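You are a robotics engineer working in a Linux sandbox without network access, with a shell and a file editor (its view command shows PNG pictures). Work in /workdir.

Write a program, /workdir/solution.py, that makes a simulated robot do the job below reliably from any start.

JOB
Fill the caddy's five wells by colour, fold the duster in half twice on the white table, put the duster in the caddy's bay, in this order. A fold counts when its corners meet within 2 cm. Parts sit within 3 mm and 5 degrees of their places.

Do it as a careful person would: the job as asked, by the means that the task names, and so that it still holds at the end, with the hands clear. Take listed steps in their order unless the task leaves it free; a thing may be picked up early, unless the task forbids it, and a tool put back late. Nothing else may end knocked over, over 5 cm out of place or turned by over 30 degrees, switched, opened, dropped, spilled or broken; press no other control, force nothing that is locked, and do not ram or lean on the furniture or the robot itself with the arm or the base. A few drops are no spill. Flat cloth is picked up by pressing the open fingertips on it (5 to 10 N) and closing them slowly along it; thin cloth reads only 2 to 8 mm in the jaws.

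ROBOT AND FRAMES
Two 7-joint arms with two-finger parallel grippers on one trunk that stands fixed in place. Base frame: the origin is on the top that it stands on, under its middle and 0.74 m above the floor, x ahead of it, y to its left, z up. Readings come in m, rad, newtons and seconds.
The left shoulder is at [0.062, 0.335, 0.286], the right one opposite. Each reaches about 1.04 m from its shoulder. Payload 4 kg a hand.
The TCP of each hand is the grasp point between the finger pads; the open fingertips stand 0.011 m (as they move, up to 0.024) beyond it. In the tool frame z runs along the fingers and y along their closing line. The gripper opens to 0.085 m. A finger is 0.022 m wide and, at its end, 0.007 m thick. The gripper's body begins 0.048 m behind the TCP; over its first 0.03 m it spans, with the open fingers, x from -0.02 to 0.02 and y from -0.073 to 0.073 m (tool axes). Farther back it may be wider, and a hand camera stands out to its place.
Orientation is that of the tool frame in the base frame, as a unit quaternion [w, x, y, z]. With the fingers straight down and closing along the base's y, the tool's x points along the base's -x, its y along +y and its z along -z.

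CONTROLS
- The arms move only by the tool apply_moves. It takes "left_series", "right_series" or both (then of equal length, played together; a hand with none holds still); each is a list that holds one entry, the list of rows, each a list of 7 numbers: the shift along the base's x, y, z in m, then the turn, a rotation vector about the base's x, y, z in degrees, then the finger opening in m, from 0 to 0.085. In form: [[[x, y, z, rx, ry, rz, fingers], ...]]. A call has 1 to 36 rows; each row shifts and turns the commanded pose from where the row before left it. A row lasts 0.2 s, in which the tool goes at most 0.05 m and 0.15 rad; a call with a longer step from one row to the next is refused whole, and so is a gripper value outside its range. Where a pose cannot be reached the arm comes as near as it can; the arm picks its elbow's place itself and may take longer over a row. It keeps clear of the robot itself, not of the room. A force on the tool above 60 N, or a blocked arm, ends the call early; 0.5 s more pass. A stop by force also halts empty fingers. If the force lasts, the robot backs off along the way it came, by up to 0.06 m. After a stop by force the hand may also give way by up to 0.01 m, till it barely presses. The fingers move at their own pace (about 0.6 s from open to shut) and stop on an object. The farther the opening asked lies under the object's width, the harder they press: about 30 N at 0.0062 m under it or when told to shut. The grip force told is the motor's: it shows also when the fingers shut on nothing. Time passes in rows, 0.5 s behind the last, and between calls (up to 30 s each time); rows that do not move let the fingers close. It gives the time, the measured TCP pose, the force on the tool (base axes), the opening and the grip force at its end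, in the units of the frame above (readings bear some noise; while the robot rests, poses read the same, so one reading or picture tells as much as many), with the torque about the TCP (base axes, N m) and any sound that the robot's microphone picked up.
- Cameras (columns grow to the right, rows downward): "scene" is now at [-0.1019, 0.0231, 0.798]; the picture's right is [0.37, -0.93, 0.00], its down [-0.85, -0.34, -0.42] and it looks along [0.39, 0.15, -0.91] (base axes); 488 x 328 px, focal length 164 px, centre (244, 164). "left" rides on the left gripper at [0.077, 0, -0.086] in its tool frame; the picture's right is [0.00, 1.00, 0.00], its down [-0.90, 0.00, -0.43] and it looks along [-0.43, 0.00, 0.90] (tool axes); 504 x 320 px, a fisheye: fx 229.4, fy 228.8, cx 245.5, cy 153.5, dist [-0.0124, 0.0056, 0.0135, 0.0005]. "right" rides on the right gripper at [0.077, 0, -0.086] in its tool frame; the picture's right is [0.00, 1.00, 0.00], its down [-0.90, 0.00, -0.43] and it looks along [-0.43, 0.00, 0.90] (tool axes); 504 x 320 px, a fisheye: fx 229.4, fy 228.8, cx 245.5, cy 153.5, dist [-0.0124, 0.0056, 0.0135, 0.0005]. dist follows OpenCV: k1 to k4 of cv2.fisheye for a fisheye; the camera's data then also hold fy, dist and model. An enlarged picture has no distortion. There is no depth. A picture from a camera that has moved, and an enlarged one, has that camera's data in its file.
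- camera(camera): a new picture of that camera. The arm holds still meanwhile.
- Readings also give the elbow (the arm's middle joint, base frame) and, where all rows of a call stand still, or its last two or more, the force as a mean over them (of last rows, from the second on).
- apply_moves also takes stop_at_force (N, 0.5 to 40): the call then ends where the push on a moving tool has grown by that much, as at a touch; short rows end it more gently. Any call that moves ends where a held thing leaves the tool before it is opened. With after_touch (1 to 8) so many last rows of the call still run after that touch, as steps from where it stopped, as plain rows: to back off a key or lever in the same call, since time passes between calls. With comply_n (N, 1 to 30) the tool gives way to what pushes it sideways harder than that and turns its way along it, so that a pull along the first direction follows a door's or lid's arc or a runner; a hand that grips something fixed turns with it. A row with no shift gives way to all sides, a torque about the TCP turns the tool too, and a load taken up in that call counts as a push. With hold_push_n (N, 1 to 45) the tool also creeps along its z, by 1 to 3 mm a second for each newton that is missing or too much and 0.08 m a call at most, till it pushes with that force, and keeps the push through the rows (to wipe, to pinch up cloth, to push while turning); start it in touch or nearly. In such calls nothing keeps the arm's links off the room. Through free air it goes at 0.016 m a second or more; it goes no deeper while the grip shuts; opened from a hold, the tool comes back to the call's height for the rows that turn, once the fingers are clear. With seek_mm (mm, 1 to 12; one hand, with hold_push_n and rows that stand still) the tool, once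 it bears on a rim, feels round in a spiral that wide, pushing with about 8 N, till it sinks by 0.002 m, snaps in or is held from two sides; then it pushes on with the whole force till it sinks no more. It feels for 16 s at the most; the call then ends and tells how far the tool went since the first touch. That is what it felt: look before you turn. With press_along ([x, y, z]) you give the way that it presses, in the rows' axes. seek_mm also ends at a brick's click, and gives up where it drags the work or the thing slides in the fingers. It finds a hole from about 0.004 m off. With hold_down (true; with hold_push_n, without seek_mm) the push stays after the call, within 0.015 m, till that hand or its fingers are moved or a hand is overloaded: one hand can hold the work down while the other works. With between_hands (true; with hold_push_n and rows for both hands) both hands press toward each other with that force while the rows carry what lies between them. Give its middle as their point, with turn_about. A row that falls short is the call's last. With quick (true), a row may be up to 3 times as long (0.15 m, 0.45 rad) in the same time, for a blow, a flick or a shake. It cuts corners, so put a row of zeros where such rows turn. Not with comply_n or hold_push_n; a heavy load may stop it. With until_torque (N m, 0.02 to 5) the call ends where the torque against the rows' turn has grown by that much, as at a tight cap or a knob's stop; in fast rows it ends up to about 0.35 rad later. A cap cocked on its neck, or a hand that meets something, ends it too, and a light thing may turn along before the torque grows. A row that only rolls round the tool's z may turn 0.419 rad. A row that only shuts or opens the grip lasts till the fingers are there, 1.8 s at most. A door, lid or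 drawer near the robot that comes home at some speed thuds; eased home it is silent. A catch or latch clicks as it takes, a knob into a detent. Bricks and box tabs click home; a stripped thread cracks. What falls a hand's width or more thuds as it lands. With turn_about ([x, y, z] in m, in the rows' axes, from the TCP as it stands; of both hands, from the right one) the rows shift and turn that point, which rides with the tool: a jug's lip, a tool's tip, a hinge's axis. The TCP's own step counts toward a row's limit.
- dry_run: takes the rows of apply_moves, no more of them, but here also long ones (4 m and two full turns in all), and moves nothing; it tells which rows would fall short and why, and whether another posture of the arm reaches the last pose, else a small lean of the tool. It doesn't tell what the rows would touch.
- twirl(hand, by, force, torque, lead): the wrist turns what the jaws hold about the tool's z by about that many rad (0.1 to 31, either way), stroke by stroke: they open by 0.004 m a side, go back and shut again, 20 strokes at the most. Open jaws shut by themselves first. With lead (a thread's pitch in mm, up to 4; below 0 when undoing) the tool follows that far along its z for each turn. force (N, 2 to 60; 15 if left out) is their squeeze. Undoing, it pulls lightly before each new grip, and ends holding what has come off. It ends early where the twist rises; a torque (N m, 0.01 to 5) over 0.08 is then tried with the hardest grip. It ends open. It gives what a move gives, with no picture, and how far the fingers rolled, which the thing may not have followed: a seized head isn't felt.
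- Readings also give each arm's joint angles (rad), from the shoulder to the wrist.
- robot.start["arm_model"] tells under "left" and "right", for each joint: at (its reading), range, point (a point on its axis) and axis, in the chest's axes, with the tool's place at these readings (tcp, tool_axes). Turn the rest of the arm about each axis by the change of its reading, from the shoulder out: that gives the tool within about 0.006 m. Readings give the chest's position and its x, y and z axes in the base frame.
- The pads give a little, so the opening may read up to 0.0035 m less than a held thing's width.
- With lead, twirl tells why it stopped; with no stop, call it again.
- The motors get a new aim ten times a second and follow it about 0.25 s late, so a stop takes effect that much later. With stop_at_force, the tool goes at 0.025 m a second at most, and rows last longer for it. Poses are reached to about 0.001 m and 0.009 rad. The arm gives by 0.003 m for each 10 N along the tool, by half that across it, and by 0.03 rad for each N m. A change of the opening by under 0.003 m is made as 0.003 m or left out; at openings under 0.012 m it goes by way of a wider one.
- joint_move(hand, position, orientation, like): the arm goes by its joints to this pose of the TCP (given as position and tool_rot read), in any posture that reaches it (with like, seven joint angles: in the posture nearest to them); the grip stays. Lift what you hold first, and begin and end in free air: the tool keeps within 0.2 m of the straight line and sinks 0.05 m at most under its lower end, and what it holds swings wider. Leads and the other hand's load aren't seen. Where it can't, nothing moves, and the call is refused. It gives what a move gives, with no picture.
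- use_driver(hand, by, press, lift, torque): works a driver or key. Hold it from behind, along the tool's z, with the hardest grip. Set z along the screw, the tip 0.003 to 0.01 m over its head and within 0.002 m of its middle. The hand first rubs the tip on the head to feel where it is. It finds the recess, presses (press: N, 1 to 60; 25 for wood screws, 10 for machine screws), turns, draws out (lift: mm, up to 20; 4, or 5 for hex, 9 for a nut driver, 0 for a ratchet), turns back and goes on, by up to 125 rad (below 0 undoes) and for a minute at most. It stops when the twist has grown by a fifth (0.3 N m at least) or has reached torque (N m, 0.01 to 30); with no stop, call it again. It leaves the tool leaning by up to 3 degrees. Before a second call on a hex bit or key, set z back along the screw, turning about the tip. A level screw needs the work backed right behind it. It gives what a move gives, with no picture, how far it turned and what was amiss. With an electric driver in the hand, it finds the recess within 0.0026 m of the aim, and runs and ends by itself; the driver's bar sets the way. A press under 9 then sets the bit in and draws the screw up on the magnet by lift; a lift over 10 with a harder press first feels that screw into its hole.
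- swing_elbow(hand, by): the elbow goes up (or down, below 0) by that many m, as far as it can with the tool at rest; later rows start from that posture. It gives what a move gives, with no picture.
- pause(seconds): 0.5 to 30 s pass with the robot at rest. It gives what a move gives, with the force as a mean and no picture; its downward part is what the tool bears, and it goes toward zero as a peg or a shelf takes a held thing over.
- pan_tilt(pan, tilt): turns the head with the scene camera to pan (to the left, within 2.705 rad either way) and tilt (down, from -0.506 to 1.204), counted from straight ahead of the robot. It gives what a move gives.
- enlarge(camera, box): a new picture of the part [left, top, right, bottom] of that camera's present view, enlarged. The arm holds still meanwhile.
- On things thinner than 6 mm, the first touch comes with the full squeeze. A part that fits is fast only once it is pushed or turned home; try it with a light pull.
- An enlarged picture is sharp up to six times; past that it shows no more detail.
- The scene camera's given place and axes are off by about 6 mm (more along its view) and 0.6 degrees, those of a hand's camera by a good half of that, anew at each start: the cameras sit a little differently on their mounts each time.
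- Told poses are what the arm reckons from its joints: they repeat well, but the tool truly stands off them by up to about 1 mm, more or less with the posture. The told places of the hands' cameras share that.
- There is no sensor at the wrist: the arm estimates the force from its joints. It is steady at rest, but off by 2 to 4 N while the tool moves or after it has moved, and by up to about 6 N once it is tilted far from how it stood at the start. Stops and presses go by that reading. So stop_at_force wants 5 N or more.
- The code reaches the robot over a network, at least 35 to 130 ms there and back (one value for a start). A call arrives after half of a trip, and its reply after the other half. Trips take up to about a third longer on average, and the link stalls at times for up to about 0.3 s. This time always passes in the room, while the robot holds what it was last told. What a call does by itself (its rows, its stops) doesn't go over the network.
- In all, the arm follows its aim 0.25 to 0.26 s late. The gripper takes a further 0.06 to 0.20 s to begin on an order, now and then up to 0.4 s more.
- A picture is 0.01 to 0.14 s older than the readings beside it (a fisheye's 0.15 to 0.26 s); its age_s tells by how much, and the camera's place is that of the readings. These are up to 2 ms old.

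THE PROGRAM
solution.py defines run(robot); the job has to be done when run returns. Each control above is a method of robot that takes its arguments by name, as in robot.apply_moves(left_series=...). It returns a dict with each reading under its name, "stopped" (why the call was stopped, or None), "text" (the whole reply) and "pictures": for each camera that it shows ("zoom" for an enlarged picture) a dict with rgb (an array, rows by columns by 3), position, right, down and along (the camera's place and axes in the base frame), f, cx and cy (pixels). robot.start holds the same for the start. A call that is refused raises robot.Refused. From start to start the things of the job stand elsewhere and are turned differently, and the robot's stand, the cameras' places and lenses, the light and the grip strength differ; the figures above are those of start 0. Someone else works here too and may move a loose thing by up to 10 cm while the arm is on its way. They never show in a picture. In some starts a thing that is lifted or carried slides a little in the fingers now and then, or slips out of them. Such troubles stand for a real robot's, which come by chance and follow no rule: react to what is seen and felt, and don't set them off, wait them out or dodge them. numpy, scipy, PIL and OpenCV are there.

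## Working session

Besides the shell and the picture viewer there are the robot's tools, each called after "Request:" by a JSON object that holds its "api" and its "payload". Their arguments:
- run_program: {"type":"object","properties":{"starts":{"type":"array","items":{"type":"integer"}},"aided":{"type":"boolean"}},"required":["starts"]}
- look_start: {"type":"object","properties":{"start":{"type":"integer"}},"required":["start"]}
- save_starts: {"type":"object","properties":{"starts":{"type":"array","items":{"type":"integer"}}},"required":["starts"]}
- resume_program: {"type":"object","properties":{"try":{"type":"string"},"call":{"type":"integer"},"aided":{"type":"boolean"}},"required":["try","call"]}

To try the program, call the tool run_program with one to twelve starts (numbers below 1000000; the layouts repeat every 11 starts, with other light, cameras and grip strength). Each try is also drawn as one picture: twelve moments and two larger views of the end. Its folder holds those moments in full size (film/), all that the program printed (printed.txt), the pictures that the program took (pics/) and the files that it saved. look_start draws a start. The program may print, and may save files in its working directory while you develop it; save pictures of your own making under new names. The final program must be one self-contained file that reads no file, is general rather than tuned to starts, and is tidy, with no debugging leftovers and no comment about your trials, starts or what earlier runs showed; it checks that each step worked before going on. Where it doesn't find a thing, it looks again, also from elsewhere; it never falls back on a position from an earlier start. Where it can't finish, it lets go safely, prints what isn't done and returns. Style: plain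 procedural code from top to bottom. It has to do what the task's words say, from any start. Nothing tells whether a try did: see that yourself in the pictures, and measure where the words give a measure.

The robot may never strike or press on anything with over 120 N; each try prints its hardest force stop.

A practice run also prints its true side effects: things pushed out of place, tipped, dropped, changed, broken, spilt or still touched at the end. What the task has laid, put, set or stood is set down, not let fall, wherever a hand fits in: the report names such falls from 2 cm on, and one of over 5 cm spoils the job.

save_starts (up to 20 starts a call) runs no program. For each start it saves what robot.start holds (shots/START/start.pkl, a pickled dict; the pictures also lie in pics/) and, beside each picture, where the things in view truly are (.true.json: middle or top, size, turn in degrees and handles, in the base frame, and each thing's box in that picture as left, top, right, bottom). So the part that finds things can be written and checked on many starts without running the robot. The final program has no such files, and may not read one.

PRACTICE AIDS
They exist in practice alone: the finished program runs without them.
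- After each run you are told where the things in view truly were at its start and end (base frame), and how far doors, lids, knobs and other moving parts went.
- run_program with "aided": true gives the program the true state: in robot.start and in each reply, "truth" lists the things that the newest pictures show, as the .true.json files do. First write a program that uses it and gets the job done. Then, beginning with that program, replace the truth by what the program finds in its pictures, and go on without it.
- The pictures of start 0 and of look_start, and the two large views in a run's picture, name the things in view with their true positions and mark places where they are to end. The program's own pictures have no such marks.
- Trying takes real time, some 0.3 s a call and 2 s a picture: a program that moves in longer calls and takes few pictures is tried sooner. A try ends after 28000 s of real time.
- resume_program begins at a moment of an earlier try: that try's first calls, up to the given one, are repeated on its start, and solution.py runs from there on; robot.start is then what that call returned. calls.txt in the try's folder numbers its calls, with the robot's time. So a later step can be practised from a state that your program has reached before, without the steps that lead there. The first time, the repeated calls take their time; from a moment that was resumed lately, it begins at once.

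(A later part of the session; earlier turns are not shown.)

```bash
cd /workdir; cat src/f_wells.py
```

```text
# ---------------------------------------------------------------- filling the wells

# Leans of the tool at which a part can be stood on the table, and those that only let it be moved.
STANDING_LEANS = (35, 45, 20, 0, -20, -35, -55, -65, -75)
LYING_LEANS = (90, 75, 60, 105, 120, -90, -105, -120)
HOVER = 0.13  # at this height the fingertips pass over every part


def over_well(part, lean, z):
    """The pose over the part's well: the jaws close across the row, the wrist is on its empty end."""
    row = S["wells"]["blue"] - S["wells"]["purple"]
    return wound(S["near"], make_pose(S["wells"][part["colour"]], z, heading(row), lean, opening=0.0))


def lean_for(part):
    """The least lean at which the arm gets down to the part's well with room to spare."""
    for lean in (12, 18, 24, 30, 35, 40):
        poses = [over_well(part, lean, z) for z in (part["grip"], 0.12)]
        if posture(S["near"], poses)[2].min() > 0.06:
            return lean
    raise Stuck(f"the {part['colour']} well is out of reach")


def tilt_toward(axis, yaw):
    return np.degrees(np.arctan2(axis[:2] @ toward(yaw), axis[2]))


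def grip_pose(hand, part, foot, axis, yaw, lean):
    """The pose that grips the part; on a fallen one, the fingertips stay just off the ground."""
    place = foot + axis * part["grip"]
    if not upright(axis):
        tips = 0.0235 * np.cos(np.radians(lean)) + 0.011 * abs(np.sin(np.radians(lean)))
        place = place - 0.01 * axis + at(toward(yaw) * 0.01 * np.sin(np.radians(lean)), tips + 0.003 - part["radius"])
    opening = 2 * part["radius"] + (0.024 if upright(axis) else 0.016)
    return wound(hand, make_pose(place, place[2], yaw, lean, opening=opening))


def grips(hand, part, foot, axis, leans):
    """Poses that grip the part so that it is upright at one of the tool's leans, the clearest first."""
    outward = heading(foot[:2] - S["shoulder"][hand][:2])
    yaws = outward + np.arange(-150, 151, 15) if upright(axis) else heading(axis) + np.array([0, 180])
    things = obstacles(but=part["colour"], duster=False)
    ways = []
    for yaw, (rank, lean) in itertools.product(yaws, enumerate(leans)):
        lean += tilt_toward(axis, yaw)
        if -58 < lean < 41:
            pose = grip_pose(hand, part, foot, axis, yaw, lean)
            path = np.array([changed(pose, (0, 0, dz)) for dz in (0, 0.04, 0.08, 0.11)])
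            if posture(hand, path)[2].min() > 0.03:
                gap = min(gap_to_things(path, things), gap_to_robot(hand, path).min())
                turning = abs(pose[3] - S["aim"][hand][3]) + abs(wrap(yaw - outward)) + 25 * rank
                if gap > 0.002 and gap_to_table(path).min() > 0.008:
                    ways.append((min(gap, gap_to_things(path, S["heap"]) + 0.01, 0.03) - turning * 2e-5, pose))
    return [pose for _, pose in sorted(ways, key=lambda way: -way[0])]


def holds(hand, part):
    return -0.005 < width(hand) - 2 * part["radius"] < 0.003


def held_at(hand, pose=None):
    """Foot and axis of the part in the jaws, as the hand stands or would stand at pose."""
    pose = measured(hand) if pose is None else pose
    return pose[:3] + axes_of(pose) @ S["held"][0], axes_of(pose) @ S["held"][1]


def look_closely(hand, part):
    """Measures the part anew from where the hand stands; tells how far it is off, or None if it's gone."""
    colour = part["colour"]
    foot, axis = S["loose"][colour]
    middle = foot + axis * middle_of(part)
    pic = look(hand, around(middle, 0.045 if upright(axis) else 0.06, 0, part["height"]))
    if upright(axis):
        score, foot, axis = find_part(pic, part, foot, 0.05)
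    else:
        tilt = np.degrees(np.arccos(axis[2]))
        u, score = climb(lambda u: overlap(pic, part, *placed(part, at(u, middle[2]), u[2], tilt)),
                         [*middle[:2], heading(axis)], [0.003, 0.003, 4])
        foot, axis = placed(part, at(u, middle[2]), u[2], tilt)
    trace("close", colour, score, foot, axis)
    if score > 0.62:
        S["loose"][colour] = foot, axis
        return np.linalg.norm(foot + axis * middle_of(part) - middle)
    score, foot, axis = find_part(look(hand), part, middle, 0.25)
    trace("wide", colour, score, foot, axis)
    if score > 0.35:
        S["loose"][colour] = foot, axis
    else:
        S["ruled out"].append(middle[:2])
        del S["loose"][colour]
    return None


def take(hand, part, poses):
    """Looks at the part from close by and grips it in one of the poses; tells whether the jaws hold it."""
    colour = part["colour"]
    was_upright = upright(S["loose"][colour][1])
    pose = next((pose for pose in poses[:4] if travel(hand, changed(pose, z=HOVER), least=HOVER)), None)
    if pose is None:
        return False
    rest()
    note_parts(look(hand), pose, 0.25, but=colour)
    off = look_closely(hand, part)
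    if off is None or off > 0.025 or upright(S["loose"][colour][1]) != was_upright:
        return False
    foot, axis = S["loose"][colour]
    yaw = pose[3] if was_upright else pose[3] + wrap(2 * (heading(axis) - pose[3])) / 2
    pose = grip_pose(hand, part, foot, axis, yaw, pose[4])
    above = changed(pose, z=HOVER)
    if gap_to_things(np.linspace(above, pose, 5), obstacles(but=colour, duster=False)) < 0:
        return False
    S["aim"][hand] = measured(hand)
    down = move(hand, above, changed(pose, z=part["height"] + 0.03)) and move(hand, pose, pose, stop_at_force=12)
    rest()
    if down and was_upright:
        pic = look(hand, around(foot, 0.03, 0, part["height"]))
        xy, score = climb(lambda u: overlap(pic, part, at(u, foot[2]), UP), foot[:2], [0.002, 0.002])
        trace("between", score, xy - foot[:2])
        down = score > 0.5 and np.linalg.norm(xy - foot[:2]) < 0.009
    if down:
        move(hand, changed(pose, opening=2 * part["radius"] + 0.004), changed(pose, opening=0.0))
        rest()
    trace("grip", down, width(hand), measured(hand)[:3] - pose[:3])
    if not (down and holds(hand, part)):
        grip(hand, pose[6])
        move(hand, changed(S["aim"][hand], z=above[2]))
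        return False
    axes = measured_axes(hand)
    S["held"] = axes.T @ (foot - S["now"][hand + "_position"]) * [1, 0, 1], unit(axes.T @ axis * [1, 0, 1])
    del S["loose"][colour]
    S["ruled out"].clear()
    return True


def lowest_hang(part):
    """How far under the TCP the part's foot may slide before the jaws lose it."""
    return max(top for top, radius, _, _ in part["shape"] if radius > 850 * part["radius"]) / 1000 + 0.005


def lost(hand, part):
    """Tells whether the part has left the jaws, and if so looks where it has come to rest."""
    if holds(hand, part):
        return False
    trace("slipped", part["colour"], measured(hand))
    now = S["aim"][hand]
    move(hand, changed(now, opening=0.06), changed(now, z=max(now[2], 0.16), opening=0.06))
    rest(1.5)
    note_parts(look(hand), now, 0.3)
    return True


def refit_held(hand, part):
    """Measures how the part has slid and turned in the jaws; tells whether it still sits well."""
    foot, axis = held_at(hand)
    now, axes = measured(hand), measured_axes(hand)
    pic = look(hand, np.concatenate([around(p, 0.03, p[2], p[2]) for p in (foot - 0.04 * axis, foot + part["height"] * axis)]))

    def moved(u):
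        turn = Rotation.from_rotvec(axes[:, 1] * np.radians(u[1])).as_matrix()
        return now[:3] + turn @ (foot - axis * u[0] - now[:3]), turn @ axis

    def match(u):
        return overlap(pic, part, *moved(u)) - 0.002 * abs(u[1])

    slides = np.arange(0, 0.045, 0.005)
    u, score = climb(match, max(itertools.product(slides, range(-30, 31, 10)), key=match), [0.002, 3])
    v, straight = climb(lambda v: match([v[0], 0]), [max(slides, key=lambda slide: match([slide, 0]))], [0.002])
    trace("held", u, score, v, straight)
    if abs(u[1]) < 4 or score < straight + 0.08:
        u = [v[0], 0]
    foot, axis = moved(u)
    S["held"] = axes.T @ (foot - now[:3]), axes.T @ axis
    return u[1] == 0 and u[0] < 0.016


def carry(hand, part, goal):
    """Takes the part in the jaws to goal, low and slowly; tells whether it is still there."""
    hang, now = lowest_hang(part), S["aim"][hand]
    move(hand, changed(now, z=max(now[2] + 0.02, hang + 0.012)), step=0.02)
    for _ in range(2):
        if not holds(hand, part) or travel(hand, goal, load=hang, least=hang + 0.012, step=0.025):
            break
        raise_elbow(hand)
    rest()
    if lost(hand, part):
        return False
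    if np.abs(S["aim"][hand] - goal)[:3].max() > 0.02:
        raise Stuck(f"there is no clear way for the {part['name']}")
    return True


def draw_from_wall(part):
    """Rolls a part that lies against a wall of the caddy away from it, between open fingers just over the wall."""
    hand = S["near"]
    foot, axis = S["loose"][part["colour"]]
    middle, inward = foot + axis * middle_of(part), toward(heading(axis) + 90)
    inward = inward * np.sign(inward @ (bay_frame()[0] - middle[:2])) * (1 if ground(middle) else -1)
    for lean, turn in itertools.product((0, 15, -15, 30, -30), (0, 180)):
        pose = grip_pose(hand, part, foot, axis, heading(axis) + turn, lean)
        pose[2] += WELL_TOP - ground(middle) - 0.0015
        path = np.array([changed(pose, z=HOVER), pose, changed(pose, inward * 0.05)])
        if fits(hand, path, S["tall"]) and travel(hand, path[0], least=HOVER):
            if move(hand, changed(pose, (0, 0, 0.02))) and move(hand, pose, stop_at_force=8):
                move(hand, path[2], step=0.004, stop_at_force=15)
            rest(1.0)
            move(hand, changed(S["aim"][hand], z=HOVER))
            return True
    return False


def nudge(part):
    """Pushes a part that can't be gripped toward open table with shut fingers; tells whether there was a way."""
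    foot, axis = S["loose"][part["colour"]]
    middle, things = (foot + axis * middle_of(part))[:2], obstacles(but=part["colour"], duster=False)
    near = np.vstack([things[:, :3], robot_feet(), [[S["edge"], middle[1], 0.05]]])

    def room(way):
        return (np.linalg.norm(middle + 0.09 * way - near[:, :2], axis=1) - near[:, 2]).min()

    for way, hand, lean in itertools.product(sorted(CIRCLE, key=lambda way: -room(way))[:24], HANDS, (0, 20, 35)):
        behind = middle - way * (part["radius"] + 0.016 + abs(axis[:2] @ way) * part["height"] / 2)
        for yaw in heading(way) + np.array([180, 90, -90, 0]):
            pose = wound(hand, make_pose(behind + 0.024 * np.sin(np.radians(lean)) * toward(yaw), 0.03, yaw, lean, opening=0.0))
            path = np.array([changed(pose, z=HOVER), pose, changed(pose, 0.05 * way), changed(pose, 0.1 * way)])
            if fits(hand, path, things, gap=0.002):
                park(other(hand))
                if travel(hand, path[0], least=HOVER):
                    trace("nudge", hand, path[1], way)
                    if move(hand, changed(pose, z=0.06)) and move(hand, pose, stop_at_force=8):
                        move(hand, path[3], step=0.004, stop_at_force=10)
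                    move(hand, changed(S["aim"][hand], z=HOVER))
                    return True
    return False


def release(hand, part):
    grip(hand, 2 * part["radius"] + 0.014)
    move(hand, changed(S["aim"][hand], z=max(S["aim"][hand][2], part["height"] + 0.05)))


def free_spots(near):
    """Places on the open table, the roomiest and nearest first."""
    spots = np.array(list(itertools.product(np.arange(0.16, S["edge"] - 0.1, 0.04), np.arange(-0.24, 0.25, 0.04))))
    things = obstacles()
    room = (np.linalg.norm(spots[:, None] - things[:, :2], axis=2) - things[:, 2]).min(1)
    cost = np.linalg.norm(spots - near[:2], axis=1) - 5 * np.minimum(room, 0.08)
    return [spots[k] for k in np.argsort(cost) if room[k] > 0.035]


def choose_grip(part, foot, axis):
    """The hand and poses that bring the part furthest: to its well, else upright, else to another place."""
    hands = (S["near"], other(S["near"]))
    options = [("well", hands[0], [lean_for(part)])] if upright(axis) else []
    options += [(aim, hand, leans) for aim, leans in (("stand", STANDING_LEANS), ("lay", LYING_LEANS)) for hand in hands]
    for aim, hand, leans in options:
        poses = grips(hand, part, foot, axis, leans)
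        if poses:
            return aim, hand, poses
    return None, None, []


def set_aside(hand, part, stand):
    """Sets the part in the jaws down on the open table, upright or flat, where it is better to take."""
    now = measured(hand)
    tilt = tilt_toward(held_at(hand)[1], now[3])
    lean = now[4] - tilt + (0 if stand else 90 * np.sign(tilt))
    things = obstacles()
    options = itertools.product(free_spots(now), sorted(range(-150, 151, 30), key=abs))
    for spot, turn in sorted(options, key=lambda option: abs(lean * np.sin(np.radians(option[1]))) > 35):
        pose = wound(hand, make_pose(spot, 0, heading(spot - S["shoulder"][hand][:2]) + turn, lean, opening=0.0))
        foot, axis = held_at(hand, pose)
        pose[:3] += at(spot, 0 if stand else part["radius"]) - foot
        foot, axis = held_at(hand, pose)
        path = np.array([changed(pose, (0, 0, dz), opening=0.06) for dz in (0, 0.05, 0.1)])
        next_leans = [lean_for(part)] if stand else STANDING_LEANS
        if fits(hand, path, things) and gap_to_table(path).min() > 0.008 and grips(S["near"], part, foot, axis, next_leans):
            break
    else:
        raise Stuck(f"there is no room to set the {part['name']} down")
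    if carry(hand, part, changed(pose, z=max(pose[2] + 0.03, lowest_hang(part) + 0.015))):
        refit_held(hand, part)
        pose[4] -= np.clip(tilt_toward(held_at(hand)[1], pose[3]), -25, 25) if stand else 0
        foot, axis = held_at(hand, pose)
        pose[2] += (0 if stand else part["radius"]) - foot[2]
        foot, axis = held_at(hand, pose)
        move(hand, changed(pose, z=max(pose[2] + 0.012, S["aim"][hand][2])), changed(pose, (0, 0, 0.012)), step=0.02)
        move(hand, changed(pose, (0, 0, -0.01)), step=0.003, stop_at_force=6)
        release(hand, part)
        S["loose"][part["colour"]] = foot, axis


def match_in_well(pic, part, well, z=WELL_FLOOR):
    wall = part["radius"] * 1000 + 4.5
    sunk = dict(part, shape=((18, wall, wall, LABEL),) + tuple(row for row in part["shape"] if row[0] > 18))
    return overlap(pic, sunk, at(well, z), UP)


def seated(part):
    """Whether the near hand's camera shows the part standing on its well's floor."""
    well = S["wells"][part["colour"]]
    pic = look(S["near"], around(well, 0.04, 0, part["height"] + 0.02))
    down, perched = (match_in_well(pic, part, well, z) for z in (WELL_FLOOR, WELL_FLOOR + 0.012))
    trace("seated", down, perched)
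    return down > max(perched, 0.55) or down > max(perched + 0.12, 0.45)


def found_in_well(part):
    """Looks from the side whether a part that is missing stands in its well."""
    if not view(S["near"], at(S["wells"][part["colour"]], 0.03), 0.25, 35, (0, 30, -30, 60, -60)):
        return False
    refind_wells(look(S["near"]))
    return seated(part)


def follow_caddy(pic):
    """Measures anew where the filled caddy stands, by the parts in its wells; tells whether they showed."""
    wells = np.array([S["wells"][part["colour"]] for part in PARTS])
    middle = wells.mean(0)

    def moved(u):
        return middle + u[:2] + turned(wells - middle, u[2])

    def match(u):
        return np.mean(sorted(match_in_well(pic, part, well) for part, well in zip(PARTS, moved(u)))[2:])

    starts = [np.zeros(3)]
    if match(starts[0]) > 0.55:
        trace("caddy stays", match(starts[0]))
        return True
    for part, well in zip(PARTS, wells):
        _, _, stats, centres = cv2.connectedComponentsWithStats((colour_map(pic, part["colour"]) > 0.5).astype(np.uint8))
        for index in 1 + np.argsort(-stats[1:, cv2.CC_STAT_AREA])[:2]:
            xy = on_level(pic, centres[index], middle_of(part))[:2]
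            starts += [np.append(xy - middle - turned(well - middle, turn), turn) for turn in range(-30, 31, 5)]
    u, score = climb(match, max(starts, key=match), [0.003, 0.003, 1.5])
    trace("caddy", match(starts[0]), u, score)
    if score > 0.55:
        S["wells"] = {part["colour"]: well for part, well in zip(PARTS, moved(u))}
    return score > 0.55


def follow_well(part):
    """Measures the part's well from over it and moves the others with it; tells whether it was where expected."""
    hand, well = S["near"], S["wells"][part["colour"]]
    xy, score = find_well(look(hand, around(well, 0.035, 0, WELL_TOP)), part, well, 0.012)
    trace("well", score, xy, xy - well)
    if score > 0.25:
        S["wells"] = {colour: place + xy - well for colour, place in S["wells"].items()}
        return True
    move(hand, changed(S["aim"][hand], z=0.22), step=0.025)
    rest()
    refind_wells(look(hand))
    return False


def put_in_well(part):
    """Carries the part in the jaws to its well and sets it in."""
    hand, colour = S["near"], part["colour"]
    lean = measured(hand)[4] - tilt_toward(held_at(hand)[1], measured(hand)[3])
    for _ in range(3):
        if not carry(hand, part, over_well(part, lean, lowest_hang(part) + WELL_TOP + 0.025)):
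            return
        ready = follow_well(part)
        if ready:
            break
    if not (refit_held(hand, part) and ready):
        set_aside(hand, part, True)
        return
    well = S["wells"][colour]
    S["aim"][hand] = measured(hand)
    above = changed(S["aim"][hand], at(well, WELL_TOP + 0.012) - held_at(hand)[0])
    move(hand, above, above, step=0.02)
    if lost(hand, part):
        return
    for _ in range(3):
        off = well - held_at(hand)[0][:2]
        trace("above", off)
        if np.linalg.norm(off) < 0.0004:
            break
        move(hand, changed(S["aim"][hand], (*off * 0.8, -0.002)))
    move(hand, changed(S["aim"][hand], (0, 0, WELL_FLOOR - held_at(hand)[0][2])), step=0.003, stop_at_force=7)
    trace("down", held_at(hand)[0] - at(well, 0), S["now"]["stopped"], S["now"][hand + "_force"])
    for search in ({}, {"seek_mm": 4}):
        if held_at(hand)[0][2] > 0.014 and holds(hand, part):
            play({hand: np.array([S["aim"][hand]] * 3)}, hold_push_n=8, press_along=[0, 0, -1], **search)
            trace("push", search, held_at(hand)[0] - at(well, 0), S["now"]["text"][-200:])
    if held_at(hand)[0][2] > 0.017 and holds(hand, part):
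        set_aside(hand, part, True)
        return
    well = held_at(hand)[0][:2]
    release(hand, part)
    rest()
    S["wells"][colour] = well
    if seated(part):
        S["filled"].add(colour)
    else:
        S["loose"][colour] = placed(part, at(well, 0.04), 0, 30)


def fill_wells():
    for part in PARTS:
        colour = part["colour"]
        for attempt in range(14):
            if attempt and colour not in S["loose"] and found_in_well(part):
                S["filled"].add(colour)
                break
            if colour not in S["loose"]:
                survey([part])
            if colour not in S["loose"]:
                S["ruled out"].clear()
                continue
            if not upright(S["loose"][colour][1]) and not study_fallen(part):
                del S["loose"][colour]
                continue
            aim, hand, poses = choose_grip(part, *S["loose"][colour])
            trace("plan", colour, aim, hand)
            if aim is None:
                if not any(shift(part) for shift in ((nudge, draw_from_wall) if attempt % 3 == 2 else (draw_from_wall, nudge))):
                    raise Stuck(f"the {part['name']} can't be gripped where it is")
                continue
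            park(other(hand))
            if take(hand, part, poses):
                if aim == "well":
                    put_in_well(part)
                else:
                    set_aside(hand, part, aim == "stand")
            if colour in S["filled"]:
                survey([])
                break
        else:
            raise Stuck(f"the {part['name']} did not get into its well")
```

```bash
cd /workdir; cat src/e_find.py; cat dev/hook.py; cat dev/ed.py
```

```text
# ---------------------------------------------------------------- finding the parts and their wells

# A part's shape is a stack of sections (top, lower radius, upper radius, paint), in mm. A label
# covers only one side of its section. grip is the height at which the part is taken.
PLAIN, LABEL, PAINTED = 0, 1, 2
PARTS = (
    dict(name="glue stick", colour="purple", radius=0.0125, height=0.092, grip=0.054,
         shape=((33, 12.2, 12.2, PAINTED), (54, 12.2, 12.2, LABEL), (62, 12.2, 12.2, PAINTED), (92, 12.5, 12.5, PLAIN))),
    dict(name="oil bottle", colour="yellow", radius=0.014, height=0.088, grip=0.047,
         shape=((25, 13.8, 13.8, PAINTED), (47, 13.8, 13.8, LABEL), (54, 14, 14, PAINTED), (59, 14, 10, PAINTED),
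                (69, 7, 7, PLAIN), (88, 2.7, 2.7, PLAIN))),
    dict(name="nozzle tube", colour="green", radius=0.011, height=0.062, grip=0.049,
         shape=((27, 10.4, 10.4, PAINTED), (44, 10.4, 10.4, LABEL), (47, 10.4, 10.4, PAINTED), (61.5, 11, 11, PAINTED))),
    dict(name="paste bottle", colour="red", radius=0.012, height=0.070, grip=0.047,
         shape=((25, 12, 12, PAINTED), (47, 12, 12, LABEL), (53, 12, 12, PAINTED), (56, 12, 10, PAINTED), (70, 9, 9, PLAIN))),
    dict(name="grease pot", colour="blue", radius=0.0185, height=0.050, grip=0.046,
         shape=((15, 17.8, 17.8, PAINTED), (31, 17.8, 17.8, LABEL), (49.5, 18.5, 18.5, PAINTED))),
)
WELL_TOP, WELL_FLOOR = 0.022, 0.004
BAY = np.array([0.206, 0.2])
CIRCLE = toward(np.arange(0, 360, 10)).T


def rim_likeness(pic, part, places):
    """For a square of places, how much the picture looks like the rim of the part's well round each."""
    bright = colour_map(pic, part["colour"]) * pic["hsv"][..., 2]
    bright = bright / (np.percentile(bright[bright > 0.03], 90) if (bright > 0.03).any() else 1.0)
    cell = places[1, 0, 0] - places[0, 0, 0]
    size = int(0.028 / cell)
    distance = np.hypot(*np.mgrid[-size:size + 1, -size:size + 1]) * cell
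    rings = [np.exp(-((distance - part["radius"] - 0.003 - off) / max(cell, 0.0008)) ** 2) for off in (0, -0.0032, 0.0032)]
    kernel = sum(weight * ring / ring.sum() for ring, weight in zip(rings, (1, -0.5, -0.5)))
    return cv2.filter2D(from_above(pic, bright, places, WELL_TOP), -1, kernel)


def find_well(pic, part, middle, reach):
    """Middle of the rim of the part's well near middle, and how clearly it shows."""
    for half, cell in ((reach, 0.001 if reach < 0.2 else 0.002), (0.003, 0.00025)):
        places = square(middle, half + 0.028, cell)
        near = np.abs(places - middle).max(2) <= half
        likeness = np.where(near, rim_likeness(pic, part, places), -1)
        middle = places.reshape(-1, 2)[np.argmax(likeness)]
    return middle, likeness.max()


def refind_wells(pic):
    """Finds the row of wells again, shifted and turned as a whole; tells whether it showed."""
    middle = np.mean(list(S["wells"].values()), axis=0)
    places = square(middle, 0.24, 0.002)
    maps = {part["colour"]: np.clip(rim_likeness(pic, part, places), 0, 0.4) for part in PARTS}
    best = (0.0, None)
    for turn in np.arange(-30, 30.1, 1.0):
        arms = {colour: turned(xy - middle, turn) for colour, xy in S["wells"].items()}
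        total = sum(ndimage.shift(maps[colour], -arm / 0.002, order=1) for colour, arm in arms.items())
        if total.max() > best[0]:
            best = total.max(), {colour: places.reshape(-1, 2)[np.argmax(total)] + arm for colour, arm in arms.items()}
    trace("refind", best)
    if best[0] > 0.5:
        S["wells"] = best[1]
    return best[0] > 0.5


def find_row(pic, middle, reach):
    """The five wells, if the picture shows them in a row."""
    found = {part["colour"]: find_well(pic, part, middle, reach) for part in PARTS}
    places = np.array([xy for xy, _ in found.values()])
    spread = np.linalg.svd(places - places.mean(0), compute_uv=False)
    if min(score for _, score in found.values()) > 0.12 and spread[0] < 0.2 and spread[1] < 0.012:
        return {colour: xy for colour, (xy, _) in found.items()}
    return None


def locate_caddy():
    """Finds the wells and picks the arm that works at them."""
    for places in ([None], [(0.15, 0.55), (0.35, 0.55), (0.0, 0.62), (0.25, 0.7)]):
        for place, hand in itertools.product(places, HANDS):
            s = np.array([1, 1 if hand == "left" else -1])
            if place is None or view(hand, at(place * s, 0), 0.48, 5, (0, 40, -40)):
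                wells = find_row(look(hand), np.array([0.17, 0.55]) * s, 0.32)
                if wells:
                    S["near"], S["wells"] = hand, wells
                    return
    raise Stuck("the caddy's wells were not found")


def calibrate_on_wells():
    """Looks at the wells from three sides, which gives their places and the hand camera's mount."""
    hand = S["near"]
    middle = at(np.mean(list(S["wells"].values()), axis=0), WELL_TOP)
    sightings = []
    for distance, slant, turns in ((0.3, 10, (-75, -55, -35)), (0.3, 10, (75, 55, 35)), (0.24, 40, (10, 30, -10))):
        if any(view(hand, middle, distance + farther, slant, turns) for farther in (0.0, 0.08, 0.16)):
            pic = look(hand, [around(xy, 0.035, 0, WELL_TOP) for xy in S["wells"].values()])
            for part in PARTS:
                xy, score = find_well(pic, part, S["wells"][part["colour"]], 0.13)
                if score > 0.25:
                    sightings.append((pic, project(pic, at(xy, WELL_TOP)), part["colour"], WELL_TOP, None))
    S["wells"].update(calibrate(hand, sightings))


def outlines(pic, part, foot, axis):
    """The part's sections as the picture would show them, (outline, paint), the farthest first."""
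    across = unit(np.cross(axis, [1, 0, 0] if abs(axis[0]) < 0.8 else [0, 1, 0]))
    rim = CIRCLE @ [across, np.cross(axis, across)]
    shape = np.array(part["shape"], float)
    tops = shape[:, 0] / 1000
    levels = np.column_stack([np.append(0.0005, tops[:-1]), tops])
    points = foot + levels[..., None, None] * axis + shape[:, 1:3, None, None] / 1000 * rim
    pixels = np.clip(project(pic, points), -2000, 2000).reshape(len(shape), -1, 2).astype(np.float32)
    eye = (pic["pose"][0] - foot) @ axis
    order = np.argsort(-np.abs(np.clip(eye, levels[:, 0], levels[:, 1]) - eye))
    return [(cv2.convexHull(pixels[k])[:, 0], int(shape[k, 3])) for k in order]


def overlap(pic, part, foot, axis):
    """How well the part, at foot and along axis, matches its colour in the picture (0 to 1)."""
    sections = outlines(pic, part, foot, axis)
    pixels = np.vstack([outline for outline, paint in sections if paint != PLAIN])
    margin = 3 + 0.12 * np.ptp(pixels, axis=0).max()
    low = np.clip(pixels.min(0) - margin, 0, None).astype(int)
    high = np.minimum(pixels.max(0) + margin, pic["rgb"].shape[1::-1]).astype(int)
    if (high - low).min() < 3:
        return 0.0
    fine = 6 if (high - low).max() < 50 else 3 if (high - low).max() < 150 else 1
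    model = np.zeros((*((high - low)[::-1] * fine), 3), np.uint8)
    for outline, paint in sections:
        corners = np.round(((outline - low + 0.5) * fine - 0.5) * 16).astype(np.int32)
        cv2.fillConvexPoly(model, corners, (255 * (paint == PAINTED), 255 * (paint == LABEL), 0), 8, 4)
    model = cv2.resize(model, tuple(int(n) for n in high - low), interpolation=cv2.INTER_AREA) / np.float32(255)
    seen = colour_map(pic, part["colour"])[low[1]:high[1], low[0]:high[0]]
    painted, allowed = model[..., 0], model[..., 0] + model[..., 1]
    wrong = np.maximum(painted - seen, 0).sum() + np.maximum(seen - allowed, 0).sum()
    right = np.minimum(painted, seen).sum()
    return right / (right + wrong + 1.0)


def middle_of(part):
    """Height of the middle of the part's coloured body."""
    return max(top for top, _, _, paint in part["shape"] if paint == PAINTED) / 2000


def placed(part, middle, turn=0.0, tilt=0.0):
    """Foot and axis of the part with its body's middle at middle, tilted toward the heading turn."""
    axis = at(toward(turn) * np.sin(np.radians(tilt)), np.cos(np.radians(tilt)))
    return np.asarray(middle) - axis * middle_of(part), axis


def upright(axis):
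    return axis[2] > 0.97


def bay_frame():
    """The bay's middle and its axes: along the row of wells, and away from it to the right."""
    first, last = S["wells"]["purple"], S["wells"]["blue"]
    along = unit(last - first)
    axes = np.array([along, [along[1], -along[0]]])
    return first + [0.088, 0.138] @ axes, axes


def bay_walls():
    middle, axes = bay_frame()
    steps = np.linspace(-1, 1, 27)
    spots = np.array([spot for t in steps for spot in ((t, -1), (t, 1), (-1, t), (1, t))]) * (BAY / 2 + 0.0025)
    return [[*xy, 0.003, WELL_TOP] for xy in middle + spots @ axes]


def ground(xy):
    """Height of what a part stands on at xy: the table or the floor of the caddy's bay."""
    middle, axes = bay_frame()
    return WELL_FLOOR if np.all(np.abs(axes @ (xy[:2] - middle)) < BAY / 2) else 0.0


def fit_lying(pics, part, middle):
    """The best match of the part lying flat at middle's height: (x, y, z, heading of its top) and the score."""
    def match(u):
        return np.mean([overlap(pic, part, *placed(part, at(u, middle[2]), u[2], 90)) for pic in pics])

    turn = max(range(0, 180, 15), key=lambda a: match([*middle[:2], a]))
    u, score = max((climb(match, [*middle[:2], a], [0.005, 0.005, 8]) for a in (turn, turn + 180)), key=lambda fit: fit[1])
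    return [*u[:2], middle[2], u[2]], score


def find_part(pic, part, middle, reach):
    """The best match of the part, standing or lying, near middle: (score, foot, axis)."""
    colour = part["colour"]
    seen = ndimage.binary_closing(colour_map(pic, colour) > 0.5, iterations=2)
    _, _, stats, centres = cv2.connectedComponentsWithStats(seen.astype(np.uint8))
    best = (0.0, None, None)
    for index in 1 + np.argsort(-stats[1:, cv2.CC_STAT_AREA])[:12]:
        xy = on_level(pic, centres[index], middle_of(part))[:2]
        full = max(cv2.contourArea(outline) for outline, _ in outlines(pic, part, at(xy, 0), UP))
        ruled_out = any(np.linalg.norm(xy - place) < 0.022 for place in [S["wells"][colour]] + S["ruled out"])
        if ruled_out or np.linalg.norm(xy - middle[:2]) > reach or not 0.15 < stats[index, cv2.CC_STAT_AREA] / (full + 1) < 5:
            continue
        level = ground(xy)
        xy, score = climb(lambda u: overlap(pic, part, at(u, level), UP), xy, [0.004, 0.004])
        best = max(best, (score, at(xy, level), UP), key=lambda match: match[0])
        if score < 0.8:
            u, score = fit_lying([pic], part, on_level(pic, centres[index], level + part["radius"]))
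            best = max(best, (score - 0.08, *placed(part, u[:3], u[3], 90)), key=lambda match: match[0])
    return best


def note_parts(pic, middle, reach, but=None):
    """Notes the loose parts that the picture shows."""
    for part in PARTS:
        if part["colour"] not in S["filled"] and part["colour"] != but:
            score, foot, axis = find_part(pic, part, middle, reach)
            trace("survey", pic["camera"], part["colour"], score, foot, axis)
            if score > (0.6 if part["colour"] in S["loose"] else 0.42):
                S["loose"][part["colour"]] = foot, axis


def survey(wanted):
    """Looks where the loose parts and the duster are, from more places until the wanted ones are found."""
    def found():
        return all(part["colour"] in S["loose"] or part["colour"] in S["filled"] for part in wanted)

    middle = np.array([0.22, 0.0])
    for aside in (False, True):
        if aside:
            park(*HANDS)
        pic = look("scene", [[x, y, 0] for x in (-0.04, 0.52) for y in (-0.36, 0.36)])
        note_heap(pic)
        note_parts(pic, middle, 0.4)
        if found():
            return
    places = [(0.13, 0.0), bay_frame()[0], (0.3, 0.25), (0.3, -0.25), (0.4, 0.0), (0.0, 0.15), (0.0, -0.15)]
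    for hand in (S["near"], other(S["near"])):
        for place in places:
            if view(hand, at(place, 0), 0.33, 25, (0, 40, -40, 80, -80, 120, -120)):
                note_parts(look(hand), np.array(place), 0.3)
                if found():
                    break
        park(hand)
        if found():
            return


def study_fallen(part):
    """Measures from two sides how a part lies that is not upright; tells whether that went well."""
    colour = part["colour"]
    foot, axis = S["loose"][colour]
    middle = foot + axis * middle_of(part)
    hand, pics, sights = S["near"], [], []
    for turns in ((-50, -80, -20, -110), (50, 80, 20, 110), (0, 130, -130)):
        if len(pics) < 2 and any(view(hand, middle, distance, 30, turns) for distance in (0.2, 0.3)):
            score, foot, axis = find_part(look(hand), part, middle, 0.15)
            if score > 0.25:
                middle = foot + axis * middle_of(part)
                pics.append(look(hand, around(middle, 0.06, 0, 0.06)))
                sights.append((pics[-1]["pose"][0], unit(middle - pics[-1]["pose"][0])))
    if len(pics) < 2:
        return False
    planes = [np.eye(3) - np.outer(way, way) for _, way in sights]
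    crossing = np.linalg.solve(sum(planes), sum(plane @ eye for plane, (eye, _) in zip(planes, sights)))

    def match(u):
        return np.mean([overlap(pic, part, *placed(part, u[:3], u[3], u[4])) for pic in pics])

    flat, score = fit_lying(pics, part, at(middle, ground(middle) + part["radius"]))
    matches = [([*flat, 90], score + 0.03)]
    if score < 0.88:
        for tilt in (5, 35, 65, 90):
            turn = max(range(0, 360, 20), key=lambda a: match([*crossing, a, tilt]))
            for start in ([*crossing, turn, tilt], [*crossing, turn + 180, 180 - max(tilt, 70)]):
                matches.append(climb(match, start, [0.005, 0.005, 0.005, 8, 8]))
    u, score = max(matches, key=lambda fit: fit[1])
    trace("fallen", colour, matches[0], u, score)
    S["loose"][colour] = placed(part, u[:3], u[3], u[4])
    return score > 0.55


def calibrate_on_parts():
    """Corrects the other two cameras by the standing parts, as the near hand's camera measures them; gives the head's sightings."""
    middle = at(np.mean([foot for foot, _ in S["loose"].values()], axis=0), 0)
    places = {}
    for camera in (S["near"], other(S["near"]), "scene"):
        if camera == "scene":
            park(*HANDS)
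        elif not any(view(camera, middle, distance, 15, (0, 30, -30, 60, -60)) for distance in (0.38, 0.3, 0.45)):
            continue
        sightings = []
        for part in PARTS:
            colour = part["colour"]
            if colour in S["loose"] and (camera == S["near"] or colour in places):
                foot = S["loose"][colour][0]
                pic = look(camera, around(foot, 0.06, 0, 0.07))
                score, foot, axis = find_part(pic, part, foot, 0.04)
                trace("landmark", camera, colour, score, foot)
                if score > 0.7 and upright(axis) and camera == S["near"]:
                    places[colour], S["loose"][colour] = foot[:2], (foot, axis)
                elif score > 0.7 and upright(axis):
                    sightings.append((pic, project(pic, foot + UP * middle_of(part)), colour, middle_of(part), places[colour]))
        if sightings:
            calibrate(camera, sightings)
            trace("mount", camera, S["mount"][camera])
    return sightings




# ---- practice only
import time as _time
_LOG = open("log.txt", "w")
_T = {"t": 0, "n": 0, "truth": {}, "t0": _time.time()}
np.set_printoptions(precision=4, suppress=True, linewidth=200)
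def trace(*a):
    print("[%d %.0fs]" % (_T["n"], _T["t"]), *[round(float(x), 4) if isinstance(x, (float, np.floating)) else x for x in a], file=_LOG, flush=True)
class _Robot:
    def __init__(self, robot):
        self._r = robot; self.start = robot.start; self.Refused = robot.Refused
        self._see(robot.start)
    def _see(self, r):
        _T["t"] = r.get("time_s", _T["t"])
        for t in r.get("truth", []) or []:
            old = _T["truth"].get(t["name"])
            _T["truth"][t["name"]] = t
    def __getattr__(self, name):
        def call(**kw):
            try:
                r = getattr(self._r, name)(**kw)
            except self._r.Refused as e:
                trace("REFUSED", name, str(e)[:300]); raise
            _T["n"] += 1
            self._see(r)
            if name == "dry_run":
                if "fall short" in r["text"]: trace("DRY", r["text"][:200])
            elif r.get("stopped") and "stop_at_force" not in kw: trace("STOP", name, r["stopped"][:150])
            elif name == "apply_moves":
                extra = [l for l in r["text"].split("\n") if "short" in l or "sound" in l or "heard" in l]
                if extra: trace("NOTE", extra)
            if name in ("camera", "enlarge") and "truth" in r:
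                import json
                with open("truth.jsonl", "a") as f: f.write(json.dumps({"n": _T["n"], "t": _T["t"], "pos": [float(x) for x in list(r["pictures"].values())[0]["position"]], "truth": r["truth"]}) + "\n")
            return r
        return call
def dump(name):
    import pickle
    def slim(p): return {k: v for k, v in p.items() if k not in ("hsv", "balanced") and k not in HUES}
    d = {k: v for k, v in S.items() if k not in ("robot", "landmarks", "head saw")}
    d["lens"] = {k: slim(v) for k, v in S["lens"].items()}
    d["calls"] = _T["n"]
    pickle.dump(d, open(name + ".pkl", "wb"))
def _note(tag, pic):
    import pickle
    _T["k"] = _T.get("k", 0) + 1
    cv2.imwrite("s%02d_%s.png" % (_T["k"], tag), pic["rgb"][:, :, ::-1])
    t = _T["truth"].get("duster", {})
    c = np.array(t.get("own_corners", np.zeros((4, 3)))); d = np.linalg.norm(c[:, None] - c, axis=2)
    trace("TRUE", _T["k"], tag, (c * 1000).round().astype(int).tolist(), t.get("lies_open"), "dist", np.sort(d[np.triu_indices(4, 1)] * 1000).round().astype(int).tolist())
    pickle.dump((tag, {k: v for k, v in pic.items() if k not in ("hsv", "balanced") and k not in HUES}, t, S["white"].get(pic["camera"])), open("s%02d.pk" % _T["k"], "wb"))
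_map_duster = map_duster
def map_duster(pic, spots, z):
    _note("seen" if pic["camera"] == "scene" or z > 0.01 else "side", pic); dump("at%d" % _T["n"]); return _map_duster(pic, spots, z)
_run = run
def run(robot):
    try:
        _run(_Robot(robot))
    finally:
        dump("end")
        trace("END wall", _time.time() - _T["t0"], "cpu", _time.process_time())
_fold_duster, _see_duster = fold_duster, see_duster
_CAP = 1400
def _start():
    import os, re
    m = re.search(r"start(\d+)", os.getcwd())
    return int(m[1]) if m else int(abs(S["shoulder"]["left"][2] + S["edge"] + S["wells"]["red"][0]) * 1e6)
def fold_duster():
    n = _start(); _T["cloth"] = _T["t"]
    S["variant"], S["variant2"] = (n % 2), (n // 2) % 2
    trace("variants", __import__("os").getcwd(), n, S["variant"], S["variant2"])
    _fold_duster()
def see_duster(z=0.002):
    seen = _see_duster(z)
    if _T["t"] - _T.get("cloth", _T["t"]) > _CAP: raise Stuck("practice time is up")
    return seen
def peek(tag, *hands):
    for hand in hands: _note(tag, look(hand))
def true_heights(tips):
    c = np.array(_T["truth"]["duster"]["own_corners"])
    return [c[np.argmin(np.linalg.norm(c[:, :2] - tip, axis=1)), 2] for tip in tips]
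def glance(tag):
    if not _T.get("glances"): return
    look("scene")
    trace("GL", tag, (np.array(_T["truth"]["duster"]["own_corners"]) * 1000).round().astype(int).tolist())
def side_peek():
    if _T.get("glances"): _note("mid", look("scene", [[x, y, z] for x in (0.1, 0.55) for y in (-0.3, 0.3) for z in (0, 0.1)]))

_corner_gap = corner_gap
def corner_gap(seen, corner):
    gap = _corner_gap(seen, corner)
    if _EXTRA:
        for turn in (-50, 50):
            tip, z = corner["tip"], seen["level"]; middle = tip + 0.025 * corner["inward"]
            hand = min(HANDS, key=lambda hand: np.linalg.norm(S["aim"][hand][:2] - tip))
            if view(hand, at(tip, z), 0.22, 30, [heading(corner["inward"]) + 180 + turn - heading(tip - S["shoulder"][hand][:2])]):
                trace("extra", turn, layer_gap(map_duster(look(hand, around(middle, 0.075, z, z)), around(middle, 0.02)[:, :2], z), corner))
    return gap
_EXTRA = True
def sub(path, old, new, count=1):
    path='/workdir/src/'+path if '/' not in path else path
    s=open(path).read()
    assert s.count(old)>=1, (path, old[:60])
    open(path,'w').write(s.replace(old,new,count))
def between(path, a, b, new):
    path='/workdir/src/'+path if '/' not in path else path
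    s=open(path).read(); i=s.index(a); j=s.index(b,i) if b else len(s)
    open(path,'w').write(s[:i]+new+s[j:])
B,G,H,I,F,Z='b_arm.py','g_duster.py','h_cloth.py','i_fold.py','f_wells.py','z_run.py'
```

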